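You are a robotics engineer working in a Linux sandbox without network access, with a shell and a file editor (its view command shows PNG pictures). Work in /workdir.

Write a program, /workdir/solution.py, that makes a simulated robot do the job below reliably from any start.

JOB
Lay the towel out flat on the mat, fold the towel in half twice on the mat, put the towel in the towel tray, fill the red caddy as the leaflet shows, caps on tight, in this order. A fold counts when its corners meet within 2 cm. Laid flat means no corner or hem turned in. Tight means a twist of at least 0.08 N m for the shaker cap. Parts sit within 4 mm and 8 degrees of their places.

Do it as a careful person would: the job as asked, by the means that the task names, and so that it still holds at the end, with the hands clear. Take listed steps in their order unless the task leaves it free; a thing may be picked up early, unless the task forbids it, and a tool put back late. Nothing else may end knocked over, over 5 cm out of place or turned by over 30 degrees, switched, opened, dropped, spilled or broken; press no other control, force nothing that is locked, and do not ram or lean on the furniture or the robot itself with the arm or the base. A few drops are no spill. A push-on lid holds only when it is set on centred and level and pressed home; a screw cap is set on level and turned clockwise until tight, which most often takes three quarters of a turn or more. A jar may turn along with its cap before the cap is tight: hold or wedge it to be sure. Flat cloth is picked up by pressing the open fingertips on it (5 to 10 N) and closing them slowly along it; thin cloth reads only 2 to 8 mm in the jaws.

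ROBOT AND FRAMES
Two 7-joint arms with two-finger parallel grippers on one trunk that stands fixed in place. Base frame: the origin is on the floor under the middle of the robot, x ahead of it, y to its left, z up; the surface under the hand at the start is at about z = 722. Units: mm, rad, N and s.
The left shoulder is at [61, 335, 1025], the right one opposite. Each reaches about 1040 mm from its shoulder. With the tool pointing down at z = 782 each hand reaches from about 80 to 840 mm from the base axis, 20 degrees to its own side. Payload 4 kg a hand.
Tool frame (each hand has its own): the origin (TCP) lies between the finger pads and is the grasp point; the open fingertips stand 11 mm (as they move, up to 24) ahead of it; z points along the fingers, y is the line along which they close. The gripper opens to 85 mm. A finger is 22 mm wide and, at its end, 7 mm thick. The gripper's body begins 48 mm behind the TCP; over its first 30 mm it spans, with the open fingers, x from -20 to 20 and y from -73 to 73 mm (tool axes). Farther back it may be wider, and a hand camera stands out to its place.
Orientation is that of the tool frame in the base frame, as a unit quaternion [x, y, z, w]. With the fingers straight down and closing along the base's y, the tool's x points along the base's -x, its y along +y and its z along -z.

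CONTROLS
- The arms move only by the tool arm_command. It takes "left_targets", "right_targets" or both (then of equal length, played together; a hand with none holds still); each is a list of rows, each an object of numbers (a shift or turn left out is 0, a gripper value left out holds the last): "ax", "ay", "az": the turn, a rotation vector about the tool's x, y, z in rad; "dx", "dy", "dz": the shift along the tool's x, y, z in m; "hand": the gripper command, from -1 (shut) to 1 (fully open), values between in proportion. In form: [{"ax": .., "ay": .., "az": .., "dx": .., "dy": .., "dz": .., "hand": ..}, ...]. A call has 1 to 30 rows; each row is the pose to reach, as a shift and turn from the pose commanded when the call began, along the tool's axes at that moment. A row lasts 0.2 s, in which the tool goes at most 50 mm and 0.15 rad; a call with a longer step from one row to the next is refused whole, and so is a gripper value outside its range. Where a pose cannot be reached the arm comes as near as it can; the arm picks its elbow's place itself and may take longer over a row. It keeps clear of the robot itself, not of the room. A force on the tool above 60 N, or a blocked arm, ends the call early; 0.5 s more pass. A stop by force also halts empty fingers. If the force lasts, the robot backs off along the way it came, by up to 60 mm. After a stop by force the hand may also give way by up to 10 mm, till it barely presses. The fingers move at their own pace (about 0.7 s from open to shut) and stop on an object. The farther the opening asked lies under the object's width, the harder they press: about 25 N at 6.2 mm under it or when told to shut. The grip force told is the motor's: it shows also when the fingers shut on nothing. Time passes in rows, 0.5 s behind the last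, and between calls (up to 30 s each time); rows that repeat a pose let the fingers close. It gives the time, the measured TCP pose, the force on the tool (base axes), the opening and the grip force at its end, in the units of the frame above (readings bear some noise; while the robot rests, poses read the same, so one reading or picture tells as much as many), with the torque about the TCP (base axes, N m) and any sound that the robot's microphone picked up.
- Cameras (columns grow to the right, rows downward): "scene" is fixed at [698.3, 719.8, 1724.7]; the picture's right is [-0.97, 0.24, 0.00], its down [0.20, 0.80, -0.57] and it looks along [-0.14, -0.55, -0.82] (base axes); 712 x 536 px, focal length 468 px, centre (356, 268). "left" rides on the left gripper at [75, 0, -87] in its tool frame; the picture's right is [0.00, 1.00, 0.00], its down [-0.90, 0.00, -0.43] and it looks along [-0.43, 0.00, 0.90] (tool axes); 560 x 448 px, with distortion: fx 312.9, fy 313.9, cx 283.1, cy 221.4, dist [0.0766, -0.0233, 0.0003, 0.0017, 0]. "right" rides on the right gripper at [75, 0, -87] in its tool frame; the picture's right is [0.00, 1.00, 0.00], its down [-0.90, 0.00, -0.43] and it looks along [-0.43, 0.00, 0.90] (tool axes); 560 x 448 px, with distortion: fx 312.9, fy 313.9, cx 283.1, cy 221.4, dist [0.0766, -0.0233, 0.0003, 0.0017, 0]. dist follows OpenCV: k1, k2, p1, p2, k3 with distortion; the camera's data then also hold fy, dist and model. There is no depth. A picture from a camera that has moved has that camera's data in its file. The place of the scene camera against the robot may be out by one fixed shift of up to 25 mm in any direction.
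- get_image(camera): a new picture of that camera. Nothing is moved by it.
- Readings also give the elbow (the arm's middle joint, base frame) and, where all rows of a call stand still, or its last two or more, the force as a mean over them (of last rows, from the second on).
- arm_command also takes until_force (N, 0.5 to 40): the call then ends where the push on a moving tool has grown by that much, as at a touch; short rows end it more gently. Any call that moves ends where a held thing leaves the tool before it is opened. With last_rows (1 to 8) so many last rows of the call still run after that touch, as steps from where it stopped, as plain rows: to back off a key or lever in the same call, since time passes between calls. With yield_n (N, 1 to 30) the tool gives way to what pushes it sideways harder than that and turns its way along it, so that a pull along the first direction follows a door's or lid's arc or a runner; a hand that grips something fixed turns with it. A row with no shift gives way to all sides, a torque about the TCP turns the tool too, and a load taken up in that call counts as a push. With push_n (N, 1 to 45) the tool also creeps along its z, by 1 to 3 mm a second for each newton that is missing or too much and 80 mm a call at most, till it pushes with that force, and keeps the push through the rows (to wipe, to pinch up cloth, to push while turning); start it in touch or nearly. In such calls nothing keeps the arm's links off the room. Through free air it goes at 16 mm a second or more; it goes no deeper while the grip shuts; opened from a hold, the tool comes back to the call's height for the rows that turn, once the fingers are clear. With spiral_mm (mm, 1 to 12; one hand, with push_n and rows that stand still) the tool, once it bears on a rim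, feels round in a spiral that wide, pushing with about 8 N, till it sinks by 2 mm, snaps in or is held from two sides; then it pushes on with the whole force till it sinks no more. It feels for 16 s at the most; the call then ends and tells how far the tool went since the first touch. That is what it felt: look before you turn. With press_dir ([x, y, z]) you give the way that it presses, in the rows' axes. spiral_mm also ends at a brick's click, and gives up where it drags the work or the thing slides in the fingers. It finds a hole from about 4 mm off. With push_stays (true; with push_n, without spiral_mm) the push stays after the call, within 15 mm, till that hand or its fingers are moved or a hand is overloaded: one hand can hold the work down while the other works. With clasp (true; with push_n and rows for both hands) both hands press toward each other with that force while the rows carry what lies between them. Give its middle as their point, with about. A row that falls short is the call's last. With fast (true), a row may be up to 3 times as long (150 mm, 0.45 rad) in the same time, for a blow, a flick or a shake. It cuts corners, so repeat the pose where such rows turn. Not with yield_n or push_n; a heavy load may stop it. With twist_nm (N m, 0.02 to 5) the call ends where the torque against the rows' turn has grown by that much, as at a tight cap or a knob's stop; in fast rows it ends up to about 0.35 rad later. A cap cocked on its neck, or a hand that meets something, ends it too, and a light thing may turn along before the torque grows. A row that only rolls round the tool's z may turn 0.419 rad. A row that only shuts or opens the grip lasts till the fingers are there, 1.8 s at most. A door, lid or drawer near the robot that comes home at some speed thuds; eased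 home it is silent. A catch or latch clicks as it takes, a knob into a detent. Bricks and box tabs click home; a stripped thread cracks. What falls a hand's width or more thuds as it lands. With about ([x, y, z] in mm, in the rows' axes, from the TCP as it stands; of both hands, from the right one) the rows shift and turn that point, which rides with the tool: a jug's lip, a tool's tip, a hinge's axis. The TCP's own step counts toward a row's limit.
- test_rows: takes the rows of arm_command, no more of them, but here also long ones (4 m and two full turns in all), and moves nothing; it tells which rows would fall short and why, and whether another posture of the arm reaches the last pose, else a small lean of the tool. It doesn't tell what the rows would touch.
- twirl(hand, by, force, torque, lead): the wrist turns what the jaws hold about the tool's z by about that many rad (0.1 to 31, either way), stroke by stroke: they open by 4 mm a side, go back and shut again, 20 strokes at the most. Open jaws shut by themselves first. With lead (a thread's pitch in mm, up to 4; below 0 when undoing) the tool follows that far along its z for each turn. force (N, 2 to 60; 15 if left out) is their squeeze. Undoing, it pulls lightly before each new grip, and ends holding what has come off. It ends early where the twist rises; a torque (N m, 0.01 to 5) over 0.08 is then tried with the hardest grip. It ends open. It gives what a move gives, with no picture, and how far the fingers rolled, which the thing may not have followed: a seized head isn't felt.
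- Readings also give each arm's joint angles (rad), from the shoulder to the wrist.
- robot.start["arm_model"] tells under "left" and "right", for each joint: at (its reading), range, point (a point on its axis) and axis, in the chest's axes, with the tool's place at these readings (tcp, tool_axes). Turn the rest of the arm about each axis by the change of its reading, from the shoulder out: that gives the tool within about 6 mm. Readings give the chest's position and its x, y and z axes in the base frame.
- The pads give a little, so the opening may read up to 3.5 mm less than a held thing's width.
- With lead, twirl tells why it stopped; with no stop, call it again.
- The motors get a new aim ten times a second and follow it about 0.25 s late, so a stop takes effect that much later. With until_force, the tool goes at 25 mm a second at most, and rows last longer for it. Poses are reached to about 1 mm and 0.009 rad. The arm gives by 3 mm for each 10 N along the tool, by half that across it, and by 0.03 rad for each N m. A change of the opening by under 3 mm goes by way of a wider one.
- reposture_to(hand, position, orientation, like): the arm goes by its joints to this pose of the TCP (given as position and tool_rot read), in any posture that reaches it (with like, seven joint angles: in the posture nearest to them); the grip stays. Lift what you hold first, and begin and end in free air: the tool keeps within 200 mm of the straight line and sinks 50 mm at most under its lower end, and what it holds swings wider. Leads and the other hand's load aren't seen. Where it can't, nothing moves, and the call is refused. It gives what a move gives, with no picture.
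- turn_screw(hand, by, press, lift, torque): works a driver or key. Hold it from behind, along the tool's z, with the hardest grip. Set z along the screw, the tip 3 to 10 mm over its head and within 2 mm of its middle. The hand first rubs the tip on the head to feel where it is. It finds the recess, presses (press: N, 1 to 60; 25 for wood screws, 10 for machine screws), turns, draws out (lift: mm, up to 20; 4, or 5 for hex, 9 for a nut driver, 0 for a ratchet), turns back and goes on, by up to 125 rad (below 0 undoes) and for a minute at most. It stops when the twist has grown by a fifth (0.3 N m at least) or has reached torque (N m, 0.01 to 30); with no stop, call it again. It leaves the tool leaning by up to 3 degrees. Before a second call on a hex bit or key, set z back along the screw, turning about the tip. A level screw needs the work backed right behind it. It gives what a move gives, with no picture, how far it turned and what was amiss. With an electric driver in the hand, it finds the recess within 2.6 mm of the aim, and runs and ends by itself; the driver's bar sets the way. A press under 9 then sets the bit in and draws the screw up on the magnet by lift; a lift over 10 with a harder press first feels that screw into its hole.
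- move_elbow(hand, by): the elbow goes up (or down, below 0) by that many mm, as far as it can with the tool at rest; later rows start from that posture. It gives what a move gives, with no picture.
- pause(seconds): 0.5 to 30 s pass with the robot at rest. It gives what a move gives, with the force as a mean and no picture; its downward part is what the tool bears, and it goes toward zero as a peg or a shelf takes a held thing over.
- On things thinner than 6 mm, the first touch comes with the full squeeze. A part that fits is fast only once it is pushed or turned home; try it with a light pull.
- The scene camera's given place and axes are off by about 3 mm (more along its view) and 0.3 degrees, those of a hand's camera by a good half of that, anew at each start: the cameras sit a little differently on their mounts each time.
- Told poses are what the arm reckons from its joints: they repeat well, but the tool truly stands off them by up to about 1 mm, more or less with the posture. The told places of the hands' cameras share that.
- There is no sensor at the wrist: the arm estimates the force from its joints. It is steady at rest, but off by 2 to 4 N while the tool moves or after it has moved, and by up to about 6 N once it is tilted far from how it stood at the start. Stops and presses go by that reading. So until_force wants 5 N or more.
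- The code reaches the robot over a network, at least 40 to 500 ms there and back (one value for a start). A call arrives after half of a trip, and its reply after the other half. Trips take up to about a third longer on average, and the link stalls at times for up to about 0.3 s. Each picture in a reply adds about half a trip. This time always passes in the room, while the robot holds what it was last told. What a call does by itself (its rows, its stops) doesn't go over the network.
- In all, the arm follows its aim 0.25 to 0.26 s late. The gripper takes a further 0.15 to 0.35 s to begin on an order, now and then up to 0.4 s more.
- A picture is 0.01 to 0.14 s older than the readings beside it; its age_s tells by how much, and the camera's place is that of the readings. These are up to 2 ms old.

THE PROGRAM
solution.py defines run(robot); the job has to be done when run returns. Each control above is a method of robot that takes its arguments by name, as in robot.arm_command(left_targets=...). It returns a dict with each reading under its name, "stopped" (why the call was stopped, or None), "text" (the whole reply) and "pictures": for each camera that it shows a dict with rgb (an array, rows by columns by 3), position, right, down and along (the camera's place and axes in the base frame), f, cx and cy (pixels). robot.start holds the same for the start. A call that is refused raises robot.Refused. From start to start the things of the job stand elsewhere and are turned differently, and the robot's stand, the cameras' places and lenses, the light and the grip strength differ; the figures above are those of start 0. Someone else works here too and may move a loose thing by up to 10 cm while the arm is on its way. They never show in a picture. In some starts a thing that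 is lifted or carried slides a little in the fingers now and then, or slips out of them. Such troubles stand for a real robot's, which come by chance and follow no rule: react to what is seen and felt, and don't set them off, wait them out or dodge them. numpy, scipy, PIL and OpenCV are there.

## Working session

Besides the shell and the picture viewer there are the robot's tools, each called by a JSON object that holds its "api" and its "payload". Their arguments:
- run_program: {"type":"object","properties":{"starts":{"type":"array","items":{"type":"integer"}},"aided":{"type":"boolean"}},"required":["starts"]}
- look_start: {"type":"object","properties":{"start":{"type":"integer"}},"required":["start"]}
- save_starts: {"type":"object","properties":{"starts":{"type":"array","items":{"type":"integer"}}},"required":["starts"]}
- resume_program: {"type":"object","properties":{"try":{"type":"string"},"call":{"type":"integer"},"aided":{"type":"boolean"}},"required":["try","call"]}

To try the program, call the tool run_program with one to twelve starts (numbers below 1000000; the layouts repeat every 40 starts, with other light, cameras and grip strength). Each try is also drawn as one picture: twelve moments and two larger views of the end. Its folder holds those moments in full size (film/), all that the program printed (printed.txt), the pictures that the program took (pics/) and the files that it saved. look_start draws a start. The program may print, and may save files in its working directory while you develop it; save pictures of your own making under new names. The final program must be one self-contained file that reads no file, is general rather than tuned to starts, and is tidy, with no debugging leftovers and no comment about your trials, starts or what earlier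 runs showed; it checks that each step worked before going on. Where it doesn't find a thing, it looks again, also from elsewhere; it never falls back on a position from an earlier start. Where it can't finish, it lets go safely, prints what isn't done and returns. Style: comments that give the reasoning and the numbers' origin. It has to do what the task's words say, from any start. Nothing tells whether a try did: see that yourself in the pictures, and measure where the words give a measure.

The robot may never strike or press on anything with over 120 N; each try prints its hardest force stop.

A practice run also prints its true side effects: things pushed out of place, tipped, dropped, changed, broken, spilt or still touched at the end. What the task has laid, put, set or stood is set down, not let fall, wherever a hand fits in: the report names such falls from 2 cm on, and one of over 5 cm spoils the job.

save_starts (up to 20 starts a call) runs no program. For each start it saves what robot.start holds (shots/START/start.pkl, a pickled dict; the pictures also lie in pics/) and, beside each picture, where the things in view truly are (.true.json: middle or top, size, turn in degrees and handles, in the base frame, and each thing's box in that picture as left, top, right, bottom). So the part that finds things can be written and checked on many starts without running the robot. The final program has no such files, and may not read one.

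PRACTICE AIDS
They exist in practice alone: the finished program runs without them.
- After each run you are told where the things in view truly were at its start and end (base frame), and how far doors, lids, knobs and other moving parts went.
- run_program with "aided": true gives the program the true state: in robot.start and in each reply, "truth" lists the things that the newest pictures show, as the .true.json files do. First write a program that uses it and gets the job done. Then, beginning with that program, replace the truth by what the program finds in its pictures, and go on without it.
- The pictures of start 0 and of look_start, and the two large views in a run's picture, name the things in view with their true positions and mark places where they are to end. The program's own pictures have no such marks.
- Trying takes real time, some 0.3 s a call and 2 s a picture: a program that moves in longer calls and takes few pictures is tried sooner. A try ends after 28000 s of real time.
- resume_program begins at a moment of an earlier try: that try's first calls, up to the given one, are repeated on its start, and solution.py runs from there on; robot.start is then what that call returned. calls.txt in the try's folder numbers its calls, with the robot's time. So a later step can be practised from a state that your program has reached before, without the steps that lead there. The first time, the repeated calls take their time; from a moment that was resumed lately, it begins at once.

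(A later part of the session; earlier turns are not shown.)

```bash
cd /workdir && cat src/d_towel.py
```

```text
class Outline:
    """The towel's border as one picture shows it, anticlockwise with a point every 2 mm."""

    def __init__(self, view, near=None, z=MAT_Z + 2.0):
        lines = [view.on_plane(c, z)[:, :2] for c in contours_of(yellowness(view.rgb), 300.0)]
        # The roll of hazard tape is yellow too, but covers less than half of this area.
        lines = [line for line in lines if abs(area_of(line)) > 6000.0
                 and (near is None or np.linalg.norm(line - near, axis=1).min() < 300.0)]
        if not lines:
            raise Setback("the towel isn't in view")
        self.points = resampled(lines[0], 2.0)
        self.cut = view.hidden(view.project(np.c_[self.points, np.full(len(self.points), z)]))
        self.area = area_of(self.points)
        self.middle = self.points.mean(0)

    def tips(self):
        return [i for i in tips_of(self.points, 12, 2.25) if not self.cut[i]]

    def stretch(self, index, first, last):
        """The points from `first` to `last` mm along the border from point `index`; below 0 goes backward."""
        steps = np.arange(first, last, 2.0 * np.sign(last)) / 2.0
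        return self.points[(index + steps.astype(int)) % len(self.points)]

    def marks(self):
        """Indices of the points farthest out toward the corners of the smallest enclosing rectangle."""
        along = np.radians(cv2.minAreaRect(self.points.astype(np.float32))[2])
        return [int(np.argmax(self.points @ heading(along + np.pi / 4 + k * np.pi / 2))) for k in range(4)]

    def quad(self):
        """The corners at which the lines along the four sides cross."""
        count, lines = len(self.points), []
        for a, b in zip(self.marks, np.roll(self.marks, -1)):
            lines.append(fit_line(self.points[np.arange(a + 6, a + max((b - a) % count - 6, 12)) % count]))
        return np.array([crossing(lines[k - 1], lines[k]) for k in range(4)])

    def side(self, way, corners=None):
        """The two corners, anticlockwise, of the side that faces `way`."""
        corners = self.quad if corners is None else corners
        return max(zip(corners, np.roll(corners, -1, 0)), key=lambda ends: -left_of(unit(ends[1] - ends[0])) @ way)

    def size(self):
        """The lengths of the two sides along x and of the two along y."""
        return [[norm(np.subtract(*self.side(way * sign))) for sign in (1.0, -1.0)] for way in (LEFT, AHEAD)]

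    def flaw(self, way):
        """The widest gap between the quad and the border on the half that faces `way`. A corner or a
        hem that is turned in leaves one."""
        frame = resampled(np.repeat(self.quad, 3, 0), 3.0)
        frame = np.vstack([frame, self.quad])
        frame = frame[(frame - self.middle) @ way > 0.0]
        return float(np.linalg.norm(frame[:, None] - self.points, axis=2).min(1).max())

    def mismatch(self, way, depth, width):
        """How far the corners of a towel that is folded toward `way` lie apart at the most. Folded
        truly it is `depth` deep and `width` wide. A layer that reaches further does so at the other's
        cost, so that counts twice."""
        a, b = self.side(way)
        along = unit(b - a)
        across, deep = (self.points - (a + b) / 2) @ along, (self.points - a) @ left_of(along)
        sideways = max(np.ptp(across[deep > 0.7 * depth]) - width, 0.0) if deep.max() > 0.8 * depth else depth
        return max(float(np.hypot(2.0 * (deep[across * sign > 0.25 * width].max(initial=0.0) - depth), sideways))
                   for sign in (1.0, -1.0))


def inward(hand, lean):
    """Fingers swung toward the other arm and a little ahead, the camera outside and below."""
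    way = -SIDE[hand] * 1.3
    return tool(way + np.pi, heading(way) * lean)


class Cloth:
    """What the hands do with cloth, wherever it lies."""

    def __init__(self, arms):
        self.arms = arms

    def tip(self, hand):
        pos, rot = self.arms.pose(hand)
        return pos + rot[:, 2] * FINGERTIP

    def holds(self, hand):
        return 0.6 < self.arms.width(hand) < 25.0       # empty jaws read up to 0.4 mm, a single layer about 1.5

    def check_hold(self, hands):
        for hand in hands:
            if not self.holds(hand):
                raise Setback("the %s hand doesn't hold the towel" % hand)

    def holding(self, hand, tip, yaw, lean=(0.0, 0.0), way=None, room=0.0):
        """The pose with the fingertips' lower edge at `tip`; they are 22 mm wide. The fingers lean further
        along `way` (else away from the shoulder) as far as the reach demands, also `room` mm back along them."""
        kin = self.arms.kin[hand]
        way = unit((tip - kin.shoulder)[:2]) if way is None else way
        for more in sorted(np.arange(-1.3, 1.31, 0.05), key=abs):
            rot = tool(yaw, lean + way * more)
            pos = tip + UP * 11.0 * abs(rot[2, 0]) - rot[:, 2] * FINGERTIP
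            if all(kin.reaches(pos - rot[:, 2] * back, rot) for back in (0.0, room)):
                return pos, rot
        raise Setback("the %s hand can't reach the towel at %s" % (hand, np.round(tip)))

    def pinching(self, hand, xy, yaw, splay=0.0, z=MAT_Z):
        """The pose for a pinch. The fingers lean only about the line they close along, so that both
        tips meet the mat."""
        return self.holding(hand, at(xy, z + 2.0), yaw, heading(yaw) * splay, heading(yaw), 60.0)

    def pinch(self, poses, shifts=None, opening=PINCH_OPENING, push=7.0):
        """Presses open fingertips on the cloth and shuts them slowly. shifts: how a hand moves per mm
        that a finger closes."""
        arms, widths = self.arms, np.r_[opening, opening, np.linspace(opening, 0.0, 6), 0.0, 0.0]
        arms.travel({h: (p - r[:, 2] * 55.0, r) for h, (p, r) in poses.items()}, {h: opening for h in poses})
        if not arms.move_both({h: (p + UP * 10.0, r) for h, (p, r) in poses.items()}, step=5.0, until_force=14.0):
            raise Setback("the fingers met something hard above the towel")
        arms.move_both(poses, step=5.0)
        arms.play({h: [(at(p[:2] + (shifts[h] * (opening - w) / 2 if shifts else 0.0), arms.pos(h)[2]), r) for w in widths]
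                   for h, (p, r) in poses.items()}, {h: widths for h in poses}, push_n=push)
        self.check_hold(poses)

    def scoop(self, hand, xy, inside, yaw, band, gap, drop, push):
        """Takes all layers at the edge point xy. The inner finger pins them `band` mm inside. The outer one
        starts `gap` mm outside, stays `drop` mm lower so that it slides on the mat, and pushes them up."""
        arms, opening = self.arms, band + gap

        def pose(width):
            tip = at(xy + inside * (band - width / 2), MAT_Z + 2.0 + drop / 2)
            return self.holding(hand, tip, yaw, inside * min(drop / (width + 7.0), 0.18), heading(yaw), 60.0)
        pos, rot = pose(opening)
        arms.travel({hand: (pos + UP * 50.0, rot)}, {hand: opening})
        arms.move(hand, pos + UP * 7.0, step=8.0)
        arms.move(hand, pos, step=4.0)
        widths, z = np.r_[opening, opening, opening, np.linspace(opening, 0.0, 8), 0.0, 0.0], arms.pos(hand)[2]
        arms.play({hand: [(at(p, z), r) for p, r in map(pose, widths)]}, {hand: widths}, push_n=push)
        self.check_hold([hand])

    def scoop_edge(self, near, far, yaws, leans, *how):
        """Both hands take the ends of the edge that faces the tray, one behind the other. The near
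        hand goes first and then leans out of the other's way."""
        along = unit(far - near)
        for hand, xy, yaw, lean in zip(HANDS, (near + along * 17.0, far - along * 20.0), yaws, leans):
            self.scoop(hand, xy, left_of(along), angle_of(along) + yaw, *how)
            self.sweep([{hand: self.holding(hand, self.tip(hand) + UP * 7.0, angle_of(along) + yaw, lean)}])

    def unpinch(self, shifts, slack):
        """The pinch backward: pressing on, the fingers spread the gathered cloth again and draw it
        `slack` mm further."""
        arms, opening = self.arms, PINCH_OPENING + 4.0
        widths = np.r_[0.0, 0.0, 0.0, np.linspace(0.0, opening, 6), opening, opening]
        arms.play({h: [(arms.pos(h) + at(shift, 0.0) * w * (0.5 + slack / opening), arms.pose(h)[1]) for w in widths]
                   for h, shift in shifts.items()}, {h: widths for h in shifts}, push_n=5.0)

    def rise(self, hands, by):
        """Up, and back toward the shoulder where an outstretched arm has no room to go straight up."""
        arms, goals = self.arms, {}
        for hand in hands:
            pos, rot = arms.pose(hand)
            back = at(unit((arms.kin[hand].shoulder - pos)[:2]), 0.0)
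            ends = [pos + UP * by + back * d for d in (0.0, 15.0, 30.0, 60.0, 90.0)]
            goals[hand] = (next((p for p in ends if arms.kin[hand].reaches(p, rot)), ends[-1]), rot)
        arms.move_both(goals)

    def sweep(self, stations, step=35.0):
        """The hands through stations (each a pose per hand) without a halt, in step, holding the towel."""
        arms, paths = self.arms, {h: [] for h in stations[0]}
        for station in stations:
            starts = {h: path[-1] if path else arms.pose(h) for h, path in paths.items()}
            rows = max(len(arms.line(h, *station[h], step, starts[h])) for h in paths)
            for h in paths:
                paths[h] += arms.line(h, *station[h], step, starts[h], rows)
        if not arms.play(paths) and any(norm(arms.pos(h) - path[-1][0]) > 8.0 for h, path in paths.items()):
            raise Setback("the arms stopped short with the towel")
        self.check_hold(paths)

    def edge_carrier(self, way, leans):
        """A function that gives both hands' poses for a place of the held edge's middle and a height. The
        edge is turned square to `way` by the given share. leans(z): how each hand's fingers lean there."""
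        half = (self.tip("left") - self.tip("right"))[:2] / 2
        spin = wrap(angle_of(left_of(way)) - angle_of(half), np.pi)
        yaws = {h: yaw_and_lean(self.arms.pose(h)[1])[0] for h in HANDS}

        def station(xy, z, share=1.0):
            spun = turn(UP * spin * share)[:2, :2]
            return {h: self.holding(h, at(xy + spun @ half * SIDE[h], MAT_Z + z), yaws[h] + spin * share, lean)
                    for h, lean in zip(HANDS, leans(z))}
        return station

    def between_tips(self):
        return (self.tip("left") + self.tip("right"))[:2] / 2

    def lay_down(self, end, way, hang, leans):
        """Lifts the held fold till the towel hangs `hang` mm long, and lays it down traveling along `way`,
        so that the middle between the fingertips comes to `end`. The way is 75 mm longer than the
        towel and begins shallow: that draws the hems out behind, where they would else curl under."""
        centre, station, first = self.between_tips(), self.edge_carrier(way, leans), end - way * (hang + 75.0)
        self.sweep([station(centre, 50.0, 0.0), station(centre, hang + 35.0, 0.0)], 30.0)
        self.sweep([station((centre + first) / 2, hang + 40.0, 0.5), station(first, hang + 22.0)], 30.0)
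        self.sweep([station(first + way * 5.0, hang + 12.0), station(first + way * 95.0, hang - 35.0),
                    station(end - way * 55.0, 45.0), station(end - way * 25.0, 14.0)], 25.0)
        self.sweep([station(end - way * 12.0, 8.0), station(end, 4.0)], 8.0)
        self.release(way, 44.0)

    def release(self, way, opening):
        """Opens while going on along `way`, so that the rear finger stays put and pushes no layer back."""
        arms, widths = self.arms, np.linspace(0.0, opening, 5)
        arms.play({h: [(arms.pos(h) + at(way * w / 2, w / 10), arms.pose(h)[1]) for w in widths] for h in HANDS},
                  {h: widths for h in HANDS})
        self.rise(HANDS, 90.0)


class Towel(Cloth):
    """Spreads, folds and stows the towel with both hands."""

    def __init__(self, arms, mat):
        super().__init__(arms)
        self.mat = mat
        # Parts may stand on the mat's left, so the towel's lane runs along the mat's right edge.
        self.lane = mat[1] - MAT_SIZE[1] / 2 + TOWEL[1] / 2 + 20.0
        # Nearer than this the hands would crowd the trunk.
        self.near = max(mat[0] - MAT_SIZE[0] / 2 + 15.0, 317.0)
        self.place = vec(self.near + TOWEL[0] / 2, self.lane)   # the flat towel's middle
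        self.hub = vec(590.0, self.lane)    # where both arms reach high and low
        self.tried = []

    def park(self, hand):
        return vec(430.0, self.lane + SIDE[hand] * 380.0, 1080.0), tool(0.0)

    def survey(self, centre, distance, hand="left", z=MAT_Z + 2.0):
        """The whole outline from above."""
        arms = self.arms
        for _ in range(3):
            # From the side the left camera has the towel's length across its picture.
            yaw = 0.0 if hand == "right" else -np.pi / 2 if centre[1] < self.mat[1] else None
            arms.travel({hand: arms.look_pose(hand, at(centre, z), distance, yaw, 135.0),
                         OTHER[hand]: self.park(OTHER[hand])}, {h: FULL_OPEN for h in HANDS})
            outline = Outline(arms.look(hand), centre, z)
            if not outline.cut.any():
                break
            centre, distance = outline.middle, min(distance + 70.0, 640.0)
        return outline

    def find(self, near):
        """The towel's outline, looked for first where it should be and then all over the table."""
        for spot in (near, self.place, self.mat + (150.0, 130.0), self.mat + (-90.0, -330.0), self.mat + (0.0, 350.0)):
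            try:
                return self.survey(spot, 430.0, z=MAT_Z + 13.0)
            except Setback:
                continue
        raise Setback("the towel is nowhere on the table")

    def put_down(self):
        """Lowers what the hands hold onto the near part of the lane and lets go."""
        arms, spot = self.arms, vec(self.near + 150.0, self.lane - 20.0)
        holders = [h for h in HANDS if self.holds(h)]
        if holders and min(arms.pos(h)[2] for h in holders) < MAT_Z + 90.0:
            arms.grip(holders, 50.0)
            holders = []
        for hand in HANDS:
            if hand not in holders:
                if arms.pos(hand)[2] < 850.0:
                    self.rise([hand], 130.0)
                arms.travel({hand: self.park(hand)}, {hand: FULL_OPEN})
        if holders:
            half = np.clip(norm(arms.pos("left") - arms.pos("right")) / 2 - 10.0, 80.0, 170.0) * (len(holders) - 1)
            for xy, z in ((spot + AHEAD * 110.0, max(arms.pos(holders[0])[2] - 280.0, 880.0)), (spot, MAT_Z + 45.0)):
                arms.travel({h: self.holding(h, at(xy + LEFT * SIDE[h] * half, z), *yaw_and_lean(inward(h, 0.5)))
                             for h in holders})
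            arms.grip(holders, 60.0)
            self.rise(holders, 130.0)
        return holders

    def shed(self, hand):
        """Cloth can catch in a gripper's linkage and then hangs on with the jaws open. Held high, it
< truncated lines 275-350 >
...      arms, rot = self.arms, inward(taker, 1.5)
        camera_z = guess - 12.0
        for _ in range(3):
            views = []
            for side in (0.0, -70.0, 70.0):
                pos = at(self.hub, camera_z + 69.0) - rot[:, 2] * 190.0 + rot[:, 1] * side
                arms.travel({taker: (pos, rot)}, {taker: FULL_OPEN})
                views.append(arms.look(taker))
            try:
                tip = self.lowest_point(views)
            except Setback:     # a towel that is still folded hangs short
                camera_z, tip = min(camera_z + 130.0, HANG_Z - 150.0), None
                continue
            if -30.0 < tip[2] - camera_z < 45.0:
                break
            camera_z = max(tip[2] - (20.0 if tip[2] > camera_z else 40.0), 900.0)
        if tip is None:
            raise Setback("the hanging towel isn't in view")
        return tip

    def take_lowest_corner(self, taker, guess):
        arms, rot = self.arms, inward(taker, 1.5)
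        for attempt in range(3):
            tip = self.lowest_corner(taker, guess)
            guess = tip[2]
            goal = tip + UP * (15.0 + 3.0 * attempt) + rot[:, 2] * 3.0
            arms.play({taker: arms.route(taker, [(goal - rot[:, 2] * 100.0, rot), (goal, rot)], 30.0)})
            arms.grip(taker, 0.0)
            if self.holds(taker):
                return
            arms.move(taker, goal - rot[:, 2] * 100.0, grip=FULL_OPEN)
        raise Setback("the fingers missed the towel's lowest corner")

    def find_diagonal(self):
        """Hand over hand to the lowest corner, till the hands hold opposite corners. Those are 500 mm
        apart and the long edge is only 400, so the taut length tells. Returns a width just short of it."""
        arms, holder, guess = self.arms, "left", HANG_Z - 335.0

        def level(width):
            return {h: (at(self.hub + vec(-40.0, SIDE[h] * width / 2), 1220.0), inward(h, 0.8)) for h in HANDS}
        for handover in range(7):
            taker = OTHER[holder]
            self.take_lowest_corner(taker, guess)
            apart = norm(arms.pos("left") - arms.pos("right"))
            # Level first, so that an end which is let go doesn't fall over the other hand.
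            arms.move_both(level(max(apart - 15.0, 160.0)))
            # The first grip is a pinch beside the rim, which would leave its corner bunched.
            if handover and apart > 365.0 and all(self.holds(h) for h in HANDS):
                arms.move_both(level(520.0), step=7.0, until_force=6.0)
                width = norm(arms.pos("left") - arms.pos("right")) - 7.0
                if all(self.holds(h) for h in HANDS) and width > 440.0:
                    return width
            if not self.holds(taker):
                taker, holder = holder, taker
            arms.move_both(level(max(0.6 * apart, 160.0)))
            arms.grip(holder, 60.0)
            arms.travel({holder: (at(self.hub + vec(-60.0, SIDE[holder] * 280.0), 1120.0), inward(holder, 1.2)),
                         taker: (at(self.hub, HANG_Z), inward(taker, 1.2))})
            holder, guess = taker, HANG_Z - 418.0
            self.check_hold([holder])
        raise Setback("the hands didn't get to opposite corners")

    def corner_grasp(self, hand, tip, along, inside):
        """A pinch beside a corner, closing along the edge. The inner finger stays put while the outer
        one gathers the corner, so the edge between the hands isn't strained."""
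        xy = tip + (along + inside) * CORNER_INSET + along * (PINCH_OPENING / 2 - 4.0)
        return self.pinching(hand, xy, wrap(angle_of(left_of(along)) + 0.8, np.pi) - 0.8)    # about 0 or -pi/2

    def change_to_edge(self, width):
        """Held by its diagonal, the towel hangs as two triangles. Their tips are drawn out on the
        mat, and the right hand changes to the one that shares a short edge with the left hand's corner."""
        arms = self.arms
        y, x = self.lane - 20.0, max(self.mat[0] - 200.0, 380.0)

        def held(x, left, right):
            return {h: (vec(x, y + SIDE[h] * width / 2, z), inward(h, 0.5)) for h, z in zip(HANDS, (left, right))}
        self.sweep([held(x + 250.0, 1000.0, 1000.0)], 45.0)
        self.sweep([held(x + 215.0, 945.0, 945.0), held(x + 60.0, 850.0, 830.0), held(x, 840.0, 795.0)], 30.0)
        arms.grip("right", 50.0)
        self.rise(["right"], 130.0)
        # In a 295 x 395 mm towel that corner lies 177 mm along the diagonal and 236 mm off it.
        expected = vec(x + 160.0, y + width / 2 - 165.0)
        arms.travel({"right": arms.look_pose("right", at(expected, MAT_Z), 300.0, 0.5)}, {"right": FULL_OPEN})
        outline = Outline(arms.look("right"), expected)
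        tips = [i for i in outline.tips() if norm(outline.points[i] - expected) < 110.0]
        if not tips:
            raise Setback("the towel's third corner isn't in view")
        index = max(tips, key=lambda i: outline.points[i] @ vec(0.85, 0.5))
        along = fit_line(outline.stretch(index, 10.0, 70.0))[1]
        self.pinch({"right": self.corner_grasp("right", outline.points[index], along, left_of(along))}, {"right": along})
        arms.move("right", (arms.pos("right") + arms.pos("left")) / 2 + vec(40.0, -70.0, 60.0))

    # Laying it flat.

    def draw_flat(self, way, width, first=False):
        """Hangs the towel by the held edge and draws it over the mat along `way`: the held edge leads, and
        the drag straightens the rest. At the first pass the left hand has its corner by the very tip,
        taken in the air, and only lets go."""
        arms = self.arms
        hang, across, yaw = (TOWEL[0], LEFT, 0.0) if way[0] else (TOWEL[1], -AHEAD, -np.pi / 2)
        # Behind each other, the near hand leans to pass under the far arm.
        aloft = {"left": vec(0.3, 0.0 if way[0] else -0.5), "right": vec(0.3 if way[0] else 0.0, 0.0)}
        pinched, drag = (["right"], 0.0) if first else (HANDS, 60.0)
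        end = self.place + LEFT * 20.0 * first + way * (hang / 2 - CORNER_INSET)
        # Where the towel is hung: clear of the trunk, and within both arms' reach.
        hung = (np.clip(end[0] - way[0] * 400.0, 380.0, 620.0) - end[0]) * way[0] if way[0] else -hang / 2

        def held(along, z, width, leans=None):
            return {h: self.holding(h, at(end + way * along + across * SIDE[h] * width / 2, MAT_Z + z), yaw,
                                    leans[h] if leans else aloft[h] * (z > 100.0 or not way[0]),
                                    heading(yaw) if h in pinched and z < 100.0 else None) for h in HANDS}
        self.sweep([held(hung, 0.63 * hang, width - 12.0), held(hung, hang + 35.0, width - 4.0)], 45.0)
        # A taut edge lets the towel hang without pleats.
        arms.move_both(held(hung, hang + 35.0, 262.0 if first else width + 35.0), step=4.0, until_force=6.0)
        width = norm(self.tip("left") - self.tip("right")) - 5.0
        leans = {h: yaw_and_lean(rot)[1] for h, (_, rot) in held(0.0, 3.0, width + 60.0).items()}
        start = -hang - (60.0 if way[0] else 40.0)
        self.sweep([held(start, hang + 5.0, width)], 30.0)
        # The hem first brushes the mat, which turns it back. Coming down steeply it would curl under.
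        self.sweep([held(start + 8.0, hang - 12.0, width), held(start + 50.0, hang - 38.0, width),
                    held(start + 110.0, hang - 115.0, width),
                    held(-drag - 70.0, 55.0, width, leans), held(-drag, 26.0, width, leans)], 30.0)
        # Landing inward lays the tips that stick out of the pinches outward.
        self.sweep([held(-drag, 13.0, width - 10.0, leans), held(-drag, 3.0, width - 24.0, leans)], 8.0)
        if first:
            arms.grip("left", 50.0)
        self.unpinch({h: across * SIDE[h] for h in pinched}, 15.0)
        if drag:    # the pressed fingertips draw out what has turned under at the held edge
            arms.play({h: arms.line(h, arms.pos(h) + at(way * drag, 0.0), step=20.0) for h in HANDS}, push_n=5.0)
        self.rise(HANDS, 110.0)

    def take_edge(self, outline, way):
        """Pinches both corners of the edge that faces `way`. Of a long edge, the left hand takes the near one."""
        right, left = sorted(outline.side(way, outline.points[outline.marks]), key=lambda p: p @ (LEFT - AHEAD))
        if norm(left - right) < TOWEL[1] - 40.0:    # any nearer, and the hands would meet
            raise Setback("the towel's edge is turned in too far")
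        along = unit(left - right)
        inside = left_of(along) * -np.sign(left_of(along) @ way)
        self.pinch({"right": self.corner_grasp("right", right, along, inside),
                    "left": self.corner_grasp("left", left, -along, inside)}, {"right": along, "left": -along})
        self.rise(HANDS, 120.0)

    def lay_flat(self):
        """From the hanging heap to a flat towel; returns its outline."""
        self.change_to_edge(self.find_diagonal())
        self.draw_flat(AHEAD, 194.0, first=True)    # the short edge less what the two grips have gathered
        return self.smooth()

    def smooth(self):
        """Further passes till the towel is flat. What hangs free comes out clean, so each pass holds an edge
        that is clean already. A corner that hanging hasn't freed is caught in itself, and is taken in hand."""
        end, before, crosswise = 1.0, {1.0: 0.0, -1.0: 0.0}, False
        for passes_left in range(6, -1, -1):
            outline = self.survey(self.place, 480.0)
            (lengths, widths), flaws = outline.size(), {e: outline.flaw(AHEAD * e) for e in (1.0, -1.0)}
            if min(lengths) > TOWEL[0] - 9.0 and max(abs(w - TOWEL[1]) for w in widths) < 9.0 and max(flaws.values()) < 7.0:
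                return outline
            narrow = min(widths) < TOWEL[1] - 30.0 or outline.area < 0.8 * np.prod(TOWEL)
            if not passes_left or (narrow and crosswise) or lengths[1] < TOWEL[0] - 30.0:
                raise Setback("the towel doesn't lie flat")
            # The twist in the left hand's first grip often leaves the whole left edge turned over.
            crosswise = narrow
            if not crosswise:
                caught = flaws[-end] > 7.0 and abs(flaws[-end] - before[-end]) < 4.0
                end, before = -end if caught else min(flaws, key=lambda e: flaws[e] + 6.0 * (e == end)), flaws
            way = -LEFT if crosswise else AHEAD * end
            self.take_edge(outline, way)
            self.draw_flat(way, norm(self.tip("left") - self.tip("right")) - 2.0)

    # Folding.

    def fold_first(self, flat, x):
        """Each hand pinches the middle of a long side, and the fold line rises as a ridge. Lifted, the two
        halves hang side by side, and their corners meet by themselves. The towel's middle ends at this x.
        Returns the outline."""
        ends = {h: np.mean(flat.side(LEFT * SIDE[h]), 0) - AHEAD * 2.3 for h in HANDS}
        out = {h: unit(ends[h] - ends[OTHER[h]]) for h in HANDS}
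        self.pinch({h: self.pinching(h, ends[h] - out[h] * 14.0, angle_of(out[h])) for h in HANDS})
        leans = [yaw_and_lean(self.arms.pose(h)[1])[1] for h in HANDS]
        middle = vec(x, self.lane - 5.0)
        hang = (TOWEL[0] - PINCH_OPENING) / 2 + 2.5     # a pinch gathers half its opening of each half
        self.lay_down(middle + AHEAD * (hang - 100.0), AHEAD, hang, lambda z: leans)
        return self.survey(middle, 380.0)

    def fold_second(self, once):
        """The right half is laid over onto the left one, which stays put, so the fold ends facing the
        tray. Returns the outline."""
        band = 44.0     # on a narrower band the lower layer doesn't buckle and is left behind
        (near, far), (far_goal, near_goal) = once.side(-LEFT), once.side(LEFT)
        leans = (vec(0.3, -0.45), vec(-0.22, 0.0))
        self.scoop_edge(near, far, (0.0, 0.0), leans, band, 7.0, 2.2, 10.0)
        along = unit(far_goal - near_goal)
        way, start = left_of(along), self.between_tips()
        # The grips have gathered a band's width. Let go, the near corner falls back by 10 mm more than
        # the far one, so the held edge is turned by that much.
        station = self.edge_carrier(unit(way + along * 0.06), lambda z: leans)
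        end = (near_goal + far_goal) / 2 + along * 5.0 - way * (band - 5.0)
        self.sweep([station(start + (end - start) * share, z, share)
                    for share, z in ((0.12, 40.0), (0.3, 68.0), (0.5, 80.0), (0.75, 62.0), (1.0, 30.0))], 20.0)
        self.release(way, 40.0)
        self.flatten_corner(near_goal + along * 15.0 - way * 15.0, along)
        return self.survey((near_goal + far_goal) / 2 - way * 75.0, 330.0)

    def flatten_corner(self, xy, along):
        """The grip has creased the two corners that it held, and they stand up about 25 mm at xy. They are
        taken as they stand, bent over the other way and laid down again."""
        arms, way = self.arms, left_of(along)

        def pose(back, z, lean):
            return {"left": self.holding("left", at(xy - way * back, MAT_Z + z), angle_of(along), -way * lean)}
        arms.travel({**pose(0.0, 70.0, 0.15), "right": self.park("right")}, {"left": 44.0})
        arms.move_both(pose(0.0, 13.0, 0.15), step=15.0)
        arms.grip("left", 0.0)
        if self.holds("left"):
            self.sweep([pose(24.0, 36.0, 0.5), pose(85.0, 44.0, 0.8), pose(24.0, 36.0, 0.8), pose(-3.0, 20.0, 0.75)], 15.0)
            # The lower finger slides out from under them.
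            pos, rot = arms.pose("left")
            arms.play({"left": [(pos + at(way * out, up), rot) for out, up in ((2, 1), (3, 1), (5, 2), (6, 2), (18, 6), (30, 14))]},
                      {"left": [5.0, 10.0, 15.0, 20.0]})
        self.rise(["left"], 90.0)

    # Into the tray.

    def stow(self, folded, tray):
        """Draws the towel by its fold, where all layers are joined, over the tray's rim like a sledge. It
        stays nearly level all the way, so its layers hardly slide. Returns its outline in the tray."""
        way, band = -left_of(heading(tray[1])), 26.0
        # The tray is 75 mm longer than the folded towel, so its far part does where the near one crowds the trunk.
        centre = tray[0] + left_of(way) * np.clip(450.0 - tray[0][0], 0.0, 18.0)
        leans = (vec(0.2, -0.6), vec(-0.15, 0.0))
        self.scoop_edge(*folded.side(-LEFT), (np.pi, 0.0), leans, band, 14.0, 8.0, 8.0)
        station = self.edge_carrier(way, lambda z: leans)
        # The rim stands 105 mm before the middle and 24 mm high; the fingertips pass 26 mm above it.
        self.sweep([station(self.between_tips() + way * 25.0, 25.0, 0.3), station(centre - way * 190.0, 35.0),
                    station(centre - way * 135.0, 50.0), station(centre - way * 80.0, 50.0),
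                    station(centre + way * 5.0, 42.0), station(centre + way * (80.0 - band), 12.0)], 20.0)
        self.release(way, 30.0)
        return self.survey(centre, 330.0, "right", TRAY_FLOOR + 4.0)
```

```bash
cd /workdir && cat src/c_table.py src/e_shapes.py src/f_caddy.py; cat dev/tdbg.py
```

```text
class Chart:
    """A level window on the table. x grows with the row and y with the column."""

    def __init__(self, low, high, step):
        self.low, self.step = vec(*low), step
        self.xy = np.stack(np.meshgrid(np.arange(low[0], high[0], step), np.arange(low[1], high[1], step),
                                       indexing="ij"), -1)

    def sample(self, view, image, z):
        """A picture's values on the plane at height z, and where that plane is seen."""
        pixels = view.project(np.dstack([self.xy, np.full(self.xy.shape[:2], z)])).astype(np.float32)
        return cv2.remap(image, pixels[..., 0], pixels[..., 1], cv2.INTER_LINEAR), ~view.hidden(pixels)


def find_mat(views):
    """The middle of the blue mat. Its edges are where the share of blue drops, so things on it don't matter."""
    chart = Chart((150.0, -450.0), (1050.0, 550.0), 3.0)
    blue = np.zeros(chart.xy.shape[:2], bool)
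    for view in views:
        r, b = view.rgb[..., 0], view.rgb[..., 2]
        score, seen = chart.sample(view, 0.8 * b - r - 8.0, MAT_Z)
        blue |= seen & (score > 0)
    labels, count = ndimage.label(ndimage.binary_opening(blue, iterations=3))
    if count == 0:
        return None
    blue = labels == 1 + np.argmax(np.bincount(labels.ravel())[1:])
    ends = [np.flatnonzero(blue.sum(axis) > 90.0 / chart.step)[[0, -1]] for axis in (1, 0)]
    ends = chart.low[:, None] + np.array(ends) * chart.step
    return ends.mean(1) if np.all(np.abs(ends[:, 1] - ends[:, 0] - MAT_SIZE) < 40.0) else None


def rim_of(centre, yaw, more=0.0, count=12):
    """Points along each of the four sides of the tray's rim, `more` mm further out."""
    along = np.linspace(-0.85, 0.85, count)
    sides = [np.c_[np.full(count, a), along] for a in (-1, 1)] + [np.c_[along, np.full(count, a)] for a in (-1, 1)]
    return centre + np.array(sides) * (TRAY_SIZE / 2 + more) @ turn(UP * yaw)[:2, :2].T


def find_tray(view, near):
    """The tray's middle and the heading of its long side, or None. Its rim is lighter than the
    table on all four sides, which no other edge in view is."""
    chart = Chart(near - 330.0, near + 330.0, 1.5)
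    light, seen = chart.sample(view, np.log(view.rgb.mean(2) + 10.0), TRAY_TOP)

    def best(centres, yaws, play):
        rim = ndimage.maximum_filter(light, play)
        found = []
        for yaw in yaws:
            on, off = (tuple(np.moveaxis(np.clip((centres[:, None, None] + rim_of(0.0, yaw, more) - chart.low) / chart.step + 0.5,
                                                 0, len(light) - 1).astype(int), -1, 0)) for more in (0.0, play + 4.0))
            sides = np.mean(np.clip(rim[on] - light[off], -0.2, 0.5) * seen[off], 2)
            scores = sides.min(1) + sides.mean(1)
            found.append((scores.max() / 2, centres[scores > scores.max() - 0.02].mean(0), yaw))
        return max(found, key=lambda find: find[0])
    _, centre, yaw = best(grid(near - 150.0, near + 150.0, 6.0), np.arange(-1.57, 1.57, 0.05), 5)
    score, centre, yaw = best(grid(centre - 9.0, centre + 9.0, 1.0), yaw + np.arange(-0.06, 0.061, 0.01), 1)
    return (centre, float(wrap(yaw, np.pi))) if score > 0.12 else None


# Colours by hue in degrees. The parts' paints lie 20 degrees or more apart in every light.
OTHER_COLOUR, WHITE, RED, ORANGE, YELLOW, GREEN, TEAL, BLUE, PURPLE = range(9)
HUES = {RED: (-20, 11), ORANGE: (11, 34), YELLOW: (34, 66), GREEN: (95, 163),
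        TEAL: (163, 198), BLUE: (198, 236), PURPLE: (245, 310)}


def colours_of(rgb):
    """The colour of each pixel. White is told from the grey table, and the bag roll's blue from the
    paler mat, by their own levels in this picture."""
    hue, saturation, value = cv2.split(cv2.cvtColor(cv2.GaussianBlur(rgb, (0, 0), 0.7) / 255.0, cv2.COLOR_RGB2HSV))
    hue = (hue + 30.0) % 360.0 - 30.0
    colours = np.full(hue.shape, OTHER_COLOUR, np.uint8)
    for colour, (low, high) in HUES.items():
        colours[(hue >= low) & (hue < high) & (saturation > 0.3) & (value > 0.13)] = colour
    blue = colours == BLUE
    mat = np.median(saturation[blue]) if blue.sum() > 12000 else 0.36
    colours[blue & (saturation < mat + 0.06)] = OTHER_COLOUR
    grey = saturation < 0.25
    if grey.any():
        colours[grey & (value > np.clip(1.45 * np.percentile(value[grey], 35), 0.4, 0.6))] = WHITE
    return colours


def edge_points(view, image, pixels, normals, reach, signed):
    """Moves each pixel along its normal to the strongest step of the image within `reach` pixels.
    Returns the new pixels and the steps' heights. With `signed`, only steps down count."""
    along = np.arange(-reach - 1.0, reach + 1.1, 0.5)
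    spread = np.c_[-normals[:, 1], normals[:, 0]][:, None, None] * vec(-1.5, 0.0, 1.5)[:, None]
    probes = (pixels[:, None, None] + normals[:, None, None] * along[:, None, None] + spread).astype(np.float32)
    probes = probes.reshape(len(pixels), -1, 2)
    values = cv2.remap(image, probes[..., 0], probes[..., 1], cv2.INTER_CUBIC)
    values = values.reshape(len(pixels), len(along), 3, -1).mean(2)
    steps, along = values[:, :-4] - values[:, 4:], along[2:-2]
    steps = steps[..., 0] if signed else np.linalg.norm(steps, axis=2)
    best = np.clip(np.argmax(steps * np.exp(-0.5 * (along / reach) ** 2), 1), 1, len(along) - 2)
    before, peak, after = (steps[np.arange(len(pixels)), best + k] for k in (-1, 0, 1))
    offsets = along[best] + 0.25 * np.clip((before - after) / np.minimum(before - 2 * peak + after, -1e-3), -2.0, 2.0)
    return pixels + normals * offsets[:, None], np.where(view.hidden(pixels), 0.0, peak)


class Part:
    """A thing's shape: a profile of (height, radius, colour up to the next entry), swept round a
    circle or, for a box, round a rectangle. Its own frame lies at its middle with z up."""

    def __init__(self, name, profile, box=None):
        self.name, self.box = name, box
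        self.height = max(z for z, _, _ in profile)
        self.radius = max(r for _, r, _ in profile) * (norm(box) if box else 1.0)
        section = np.array([heading(a) for a in np.arange(24) * np.pi / 12])
        facing = section
        if box:
            section = section / np.abs(section).max(1, keepdims=True)
            facing, section = np.trunc(section * 1.001), section * box
        self.vertices = np.vstack([np.c_[section * r, np.full(24, z - self.height / 2)] for z, r, _ in profile if r])
        rows = []
        for (z0, r0, colour), (z1, r1, _) in zip(profile, profile[1:] + profile[:1]):
            length = np.hypot(z1 - z0, (r1 - r0) * (np.mean(box) if box else 1.0))
            if colour is None:
                continue
            count = int(np.ceil(length / 7.0))
            for k, t in enumerate((np.arange(count) + 0.5) / count):
                r, some = r0 + (r1 - r0) * t, slice(k % 2, None, 2)
                normals = np.c_[facing[some] * (z1 - z0), np.full(12, r0 - r1)]
                rows.append(np.c_[section[some] * r, np.full(12, z0 + (z1 - z0) * t - self.height / 2),
                                  normals / np.linalg.norm(normals, axis=1, keepdims=True),
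                                  np.full(12, r * length / count), np.full(12, colour)])
        rows = np.vstack(rows)
        self.points, self.normals, self.areas, self.colours = rows[:, :3], rows[:, 3:6], rows[:, 6], rows[:, 7].astype(int)
        self.paints = np.setdiff1d(self.colours, [OTHER_COLOUR])

    def rests(self, upright):
        """The orientations in which it may stand, or lie, on the table."""
        yaws = np.arange(24) * np.pi / 12
        if upright:
            return [turn(UP * yaw) for yaw in (yaws[:12] if self.box else yaws[:1])]
        sides = [vec(0.0, np.pi / 2, 0.0)] + ([vec(np.pi / 2, 0.0, 0.0)] if self.box else [])
        return [turn(UP * yaw) @ turn(side) for side in sides for yaw in (yaws[:12] if self.box else yaws)]

    def likeness(self, views, centres, rot):
        """For each centre, the share of the surface that has its colour in the pictures, less the
        share of a halo round it that has those colours too. 1 is a perfect match."""
        total, count = np.zeros(len(centres)), np.zeros(len(centres))
        points, normals, vertices = self.points @ rot.T, self.normals @ rot.T, self.vertices @ rot.T
        # White walls are in shade and look like the table. A label tells more than white does, and
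        # its hole is all that tells the tape from the towel.
        worth = self.areas * np.select([self.colours == WHITE, self.colours == OTHER_COLOUR], [normals[:, 2] > 0.35, 8.0], 2.0)
        round_about = np.array([heading(a) for a in np.arange(12) * np.pi / 6])
        for view in views:
            eye = view.origin - centres
            eye /= np.linalg.norm(eye, axis=1, keepdims=True)
            weights = np.maximum(eye @ normals.T, 0.0) * worth
            colours, seen = view.colours_at(centres[:, None] + points)
            match = np.sum(weights * seen * (colours == self.colours), 1) / (np.sum(weights * seen, 1) + 1e-9)
            across = np.cross(eye, view.axes[1])
            across /= np.linalg.norm(across, axis=1, keepdims=True)
            ways = round_about @ np.stack([across, np.cross(eye, across)], 1)
            halo, _ = view.colours_at(centres[:, None] + vertices[np.argmax(ways @ vertices.T, 2)] + ways * 4.5)
            in_view = np.sum(weights * seen, 1) > 0.7 * np.sum(weights, 1)
            total += in_view * (match - 0.7 * np.isin(halo, self.paints).mean(1))
            count += in_view
        return total / np.maximum(count, min(len(views), 2) * 0.7 + 0.3)

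    def search(self, views, places, floor, upright=True):
        """The likeliest pose over these places on the table: (likeness, centre, orientation)."""
        best, rests = (-1.0, None, None), self.rests(upright)
        for rot in rests:
            centres = np.c_[places, np.zeros(len(places)) + floor - (self.vertices @ rot[2]).min()]
            # Only where some picture shows its colour on a point that faces up is it worth the whole test.
            probes = self.points[np.argsort(-(self.normals + 0.01 * self.points) @ rot[2])[:24:5]] @ rot.T
            hits = sum(np.isin(view.colours_at(centres[:, None] + probes)[0], self.paints).sum(1) for view in views)
            order = np.argsort(-hits)[:1500]
            centres = centres[order[hits[order] >= 2]]
            if len(centres):
                scores = self.likeness(views, centres, rot)
                best = max(best, (scores.max(), centres[np.argmax(scores)], rot), key=lambda b: b[0])
        if best[1] is not None:
            centres = best[1] + np.c_[grid((-4.0, -4.0), (4.1, 4.1), 1.0), np.zeros(81)]
            scores = self.likeness(views, centres, best[2])
            best = (scores.max(), centres[scores > scores.max() - 0.02].mean(0), best[2])
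        return best

    def silhouette(self, view, centre, rot):
        """Points in the part's frame along its outline in this picture, and the outline's normals there."""
        pixels = view.project(centre + self.vertices @ rot.T)
        hull = cv2.convexHull(pixels.astype(np.float32), returnPoints=False)[:, 0]
        hull = np.r_[hull, hull[0]]
        steps = np.diff(pixels[hull], axis=0)
        along = np.r_[0.0, np.cumsum(np.linalg.norm(steps, axis=1))]
        marks = (np.arange(60) + 0.5) / 60 * along[-1]
        steps = steps[np.searchsorted(along, marks) - 1]
        return (np.stack([np.interp(marks, along, self.vertices[hull, i]) for i in range(3)], 1),
                np.c_[steps[:, 1], -steps[:, 0]] / np.linalg.norm(steps, axis=1, keepdims=True))

    def refine(self, views, centre, rot):
        """Fits the outline to the pictures' edges by a level shift and a turn. Returns the centre,
        the orientation and the share of the outline that has an edge within a pixel."""
        def posed(x):
            return centre + at(x, 0.0), turn(UP * x[2] / 30.0) @ rot
        x = np.zeros(4)     # the last lets the outline swell, so that blur doesn't pull it to one side
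        for reach in (6.0, 4.0, 2.5):
            pos, now = posed(x)
            marks = []
            for view in views:
                points, normals = self.silhouette(view, pos, now)
                found, steps = edge_points(view, view.rgb, view.project(pos + points @ now.T), normals, reach, False)
                marks.append((view, points, normals, found, np.clip(steps / 30.0 - 0.2, 0.0, 1.0)))

            def misfit(x):
                pos, now = posed(x)
                return np.concatenate([(np.sum((view.project(pos + points @ now.T) - found) * normals, 1) + x[3]) * weights
                                       for view, points, normals, found, weights in marks] + [x * (0.1, 0.1, 0.1, 1.0)])
            fit = least_squares(misfit, x, loss="cauchy", f_scale=0.3 * reach, max_nfev=15)
            x = fit.x
        weights = np.concatenate([mark[4] for mark in marks])
        return (*posed(x), float(np.mean((weights > 0.1) & (np.abs(fit.fun[:-4]) < 1.5 * weights))))


# Heights and radii in mm, measured in pictures from the side and from above.
ABSORBER = Part("absorber bottle", [(0, 0, WHITE), (0, 22, WHITE), (20, 22, ORANGE), (47, 22, WHITE), (53, 22, WHITE),
                                    (63, 13.7, WHITE), (75, 13.7, WHITE), (75, 0, None)])
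EYEWASH = Part("eyewash bottle", [(0, 0, WHITE), (0, 18, WHITE), (23, 18, GREEN), (47, 18, WHITE), (53, 18, WHITE),
                                  (64, 9, WHITE), (75, 9, WHITE), (75, 0, None)])
BAG_ROLL = Part("bag roll", [(0, 0, BLUE), (0, 15, BLUE), (24, 15, WHITE), (46, 15, BLUE), (69, 15, BLUE),
                             (70, 14, BLUE), (70, 0, None)])
TUBE = Part("test strip tube", [(0, 0, PURPLE), (0, 10, PURPLE), (50, 10, WHITE), (50, 11, WHITE),
                                (59, 11, WHITE), (60, 10, WHITE), (60, 0, None)])
TAPE = Part("hazard tape", [(0, 15, YELLOW), (0, 27, YELLOW), (18, 27, YELLOW), (18, 15, None),
                            (18, 9, OTHER_COLOUR), (18, 0, None)])
GLOVES = Part("glove pack", [(0, 0, TEAL), (0, 1, TEAL), (60, 1, TEAL), (60, 0, None)], box=(12.5, 22.5))
SHAKER_CAP = Part("shaker cap", [(0, 0, ORANGE), (0, 18.3, ORANGE), (13, 18.3, ORANGE), (15, 17, ORANGE), (15, 0, None)])
DUST_CAP = Part("dust cap", [(0, 0, GREEN), (0, 13.5, GREEN), (12, 13, GREEN), (20, 11, GREEN), (20, 0, None)])
PARTS = (TAPE, ABSORBER, EYEWASH, BAG_ROLL, GLOVES, TUBE, SHAKER_CAP, DUST_CAP)


# The caddy in its own frame: x along it, y toward the back row, z up from its foot. Measured by
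# fitting pictures from several sides; the pockets are about 1.5 mm wider than their parts.
CADDY_FLOOR, CADDY_TOP = 5.0, 25.0
PLACES = {TAPE: (-59.0, -28.3), ABSORBER: (-52.0, 28.0), EYEWASH: (12.0, 28.0), BAG_ROLL: (64.0, 28.0),
          GLOVES: (14.0, -28.2), TUBE: (66.0, -28.0)}
POCKET_RADII = {ABSORBER: 22.8, EYEWASH: 18.7, BAG_ROLL: 15.8, TUBE: 10.8}
BOTTLE_OF = {SHAKER_CAP: ABSORBER, DUST_CAP: EYEWASH}
BLOCKS = (((-90.0, 2.0), (90.0, 60.0), CADDY_TOP), ((42.0, -60.0), (90.0, 2.0), CADDY_TOP),
          ((-3.0, -56.0), (31.0, -2.0), 20.0), ((-90.0, -60.0), (42.0, 2.0), CADDY_FLOOR))


def caddy_edges(filled):
    """Points along the edges of the caddy's upper faces, and the level way out over each edge."""
    rows = []
    for a, b, z in (((90, 60), (-90, 60), CADDY_TOP), ((-90, 60), (-90, 2), CADDY_TOP), ((-90, 2), (-10, 2), CADDY_TOP),
                    ((42, 2), (42, -60), CADDY_TOP), ((42, -60), (90, -60), CADDY_TOP), ((90, -60), (90, 60), CADDY_TOP),
                    ((-90, -15), (-90, -60), CADDY_FLOOR), ((-90, -60), (-10, -60), CADDY_FLOOR)):
        a, b = at(a, z), at(b, z)
        rows += [np.r_[p, np.cross(unit(b - a), UP)] for p in np.linspace(a, b, int(norm(b - a) / 4.0))[1:-1]]
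    for part, radius in POCKET_RADII.items():
        if part not in filled:
            ways = [at(heading(a), 0.0) for a in np.arange(32) * np.pi / 16]
            rows += [np.r_[at(PLACES[part], CADDY_TOP) + way * radius, -way] for way in ways]
    return np.array(rows)[:, :3], np.array(rows)[:, 3:]


def fit_caddy(views, pose, filled=(), calibrate=False):
    """Fits the caddy's edges, at each of which the red gets weaker. With `calibrate` the camera's error
    is fitted too: it turns with the hand from picture to picture, while the caddy stays.
    Returns the pose, the share of the edges that were found, and that error."""
    points, outward = caddy_edges(filled)
    redness = [v.rgb[..., 0] - 0.5 * (v.rgb[..., 1] + v.rgb[..., 2]) for v in views]
    # Pixels of misfit per unit of each unknown: the caddy stands on the table, or at most 2 mm higher
    # on the mat, and a camera is a few mm off.
    doubt = np.r_[0.0, 0.0, 1.0, 0.5, 0.5, 0.0, np.full(3, 0.4), np.full(3, 0.8)] if calibrate else vec(0, 0, 3, 3, 3, 0)

    def posed(x):
        return pose[0] + x[:3], turn(x[3:6] / 100.0) @ pose[1], [v.corrected(x[6:]) if calibrate else v for v in views]
    x = np.zeros(len(doubt))
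    for reach in (9.0, 6.0, 4.0, 2.0, 2.0):
        pos, rot, now = posed(x)
        marks = []
        for view, image in zip(now, redness):
            edges = pos + points @ rot.T
            pixels = view.project(edges)
            along = view.project(edges + np.cross(UP, outward) @ rot.T) - pixels
            normals = np.c_[-along[:, 1], along[:, 0]] / (np.linalg.norm(along, axis=1, keepdims=True) + 1e-9)
            found, steps = edge_points(view, image, pixels, normals, reach, True)
            marks.append((found, normals, steps > 8.0, ~view.hidden(pixels)))

        def misfit(x):
            pos, rot, now = posed(x)
            return np.concatenate([np.sum((view.project(pos + points @ rot.T) - found) * normals, 1)[strong]
                                   for view, (found, normals, strong, _) in zip(now, marks)])
        # The pull of the doubts must not fade as that of outlying edges does.
        weights = 1.0 / np.sqrt(1.0 + (misfit(x) / (0.5 * reach)) ** 2)
        for _ in range(2):
            x = least_squares(lambda x: np.r_[misfit(x) * weights, x * (doubt + 0.01)], x, max_nfev=6).x
            weights = 1.0 / np.sqrt(1.0 + (misfit(x) / (0.2 * reach)) ** 2)
    share = np.sum(np.abs(misfit(x)) < 1.0) / max(sum(mark[3].sum() for mark in marks), 0.6 * len(points))
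    return posed(x)[:2], float(share), x[6:]


def find_caddy(views, filled=()):
    """The caddy's pose from the red patch in the pictures, or None. Of the two ways round that the
    patch allows, the one with more edges wins."""
    chart = Chart((100.0, -200.0), (1050.0, 850.0), 2.0)
    points = np.dstack([chart.xy, np.full(chart.xy.shape[:2], TABLE_Z + 18.0)])
    patches = []
    for view in views:
        colours, seen = view.colours_at(points)
        labels, count = ndimage.label(ndimage.binary_closing(colours == RED, iterations=2))
        if count:
            patch = labels == 1 + np.argmax(np.bincount(labels.ravel())[1:])
            if seen[ndimage.binary_dilation(patch, iterations=2)].all():
                middle, size, angle = cv2.minAreaRect(chart.xy[patch].astype(np.float32))
                patches.append((norm(np.sort(size) - (120.0, 180.0)), view, middle, np.radians(angle + 90.0 * (size[0] < size[1]))))
    if not patches:
        return None
    off, view, middle, yaw = min(patches, key=lambda patch: patch[0])
    fits = [fit_caddy([view], (at(middle, TABLE_Z + 0.5), turn(UP * (yaw + flip))), filled) for flip in (0.0, np.pi)]
    pose, share, _ = max(fits, key=lambda fit: fit[1])
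    return pose if off < 35.0 and share > 0.4 else None
import traceback,json
trace(Towel,'lift_heap','find_diagonal','change_to_edge','draw_flat','take_edge','scoop','flatten_corner','shed','put_down','lay_down')
trace(Kit,'set_aside','calibrate')
def own(): return np.array(TRUTH['towel']['own_corners'])
def state():
    C=own(); d=sorted(norm(C[i]-C[j]) for i in range(4) for j in range(i)); e=sorted(norm((C[i]-C[j])[:2]) for i in range(4) for j in range(i))
    return 'd3',R0(d),'d2',R0([e[1],e[-1]]),TRUTH['towel']['lies_open'],round(TRUTH['towel']['top_z']-722)
ORDER=[0,1,2,3]
def stack():
    C=own(); d=max(norm(a-b) for a in C for b in C)
    if d>200:
        right=sorted(np.argsort(C[:,1])[:2],key=lambda i:-C[i,2]); left=[min((j for j in range(4) if j not in right),key=lambda j:abs(norm(FLAT[0][j]-FLAT[0][i])-295)) for i in right]
        far=[FLAT[0][i][0]>FLAT[0][:,0].mean() for i in right]
        if far[0]: right=right[::-1]; left=left[::-1]
        ORDER[:]=[right[0],right[1],left[1],left[0]]
        return ['pairs',R0((C[left[1]]-C[left[0]])[:2]),R0((C[right[1]]-C[right[0]])[:2])]
    C=C[ORDER]; return [round(d),str(R0(C[:,:2]-C[:,:2].mean(0))).replace(', ',','),'dz',R0(np.ptp(C[:,2])),'top',round(TRUTH['towel']['top_z']-722)]
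FLAT=[None]
_sv=Towel.survey
def _survey(self,centre,distance,*a,**k):
    o=_sv(self,centre,distance,*a,**k)
    if distance==480.0: FLAT[0]=own()
    if distance==480.0: log('R flat',R0(np.ravel(o.size())),R0([o.flaw(AHEAD),o.flaw(-AHEAD)]),round(o.area/120000,3),*state()[4:],'err',R0([np.linalg.norm(o.quad-c[:2],axis=1).min() for c in own()]))
    else: log('R seen',int(distance),R0(np.ravel(o.size())),*(stack() if distance<400 and FLAT[0] is not None else state()))
    DUMP.append(dict(n=_N[0],distance=distance,points=o.points.tolist(),own=own().tolist(),order=[int(i) for i in ORDER],top=TRUTH['towel']['top_z'])); json.dump(DUMP,open('outl.json','w'))
    return o
DUMP=[]
Towel.survey=_survey
_mm=Outline.mismatch
def _mis(self,way,depth,width):
    r=_mm(self,way,depth,width); log('R mis',round(r),R0([depth,width])); return r
Outline.mismatch=_mis
_pl=Towel.scoop
def _plw(self,hand,*a,**k):
    _pl(self,hand,*a,**k); log('R w',hand,self.arms.width(hand))
Towel.scoop=_plw
def setup(robot):
    A=Arms(robot); views=[]
    for x in (420,720):
        A.travel({'left':A.look_pose('left',vec(x,330,MAT_Z),540,0.0),'right':A.look_pose('right',vec(x,-170,MAT_Z),540,0.0)})
        views+=[A.look(h) for h in HANDS]
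    mat=find_mat(views); T=Towel(A,mat); K=Kit(A,mat)
    K.caddy=find_caddy(views)
    near=mat+vec(-90,-395); A.travel({'right':A.look_pose('right',at(near,TRAY_TOP),520,0.0,135.0)}); tray=find_tray(A.look('right'),near+(30,-20))
    log('R tray',tray and (R0(tray[0]-near),round(tray[1],2)))
    A.travel({'right':T.park('right')})
    if K.caddy is None: K.scan()
    if K.caddy is not None: K.calibrate()
    return A,T,K,Outline(views[2],z=735.0).middle,(near,0.0)
def run(robot):
    try: body(robot)
    except Exception: log('R EXC',traceback.format_exc()[-300:].replace('\n','|'))
def resumed(robot):
    s=dict(robot.start); s.update(robot.pause(seconds=0.5)); s['pictures']={}
    for h in HANDS+('scene',):
        r=robot.get_image(camera=h); s['pictures'][h]=r['pictures'][h]
        for t in r.get('truth') or []: TRUTH[t['name']]=t
    robot.start=s; A=Arms(robot); return A,Towel(A,vec(*TRUTH['mat']['top'][:2]))
def variant():
    k=int(open('/workdir/dev/counter.txt').read()); open('/workdir/dev/counter.txt','w').write(str(k+1)); return k
```

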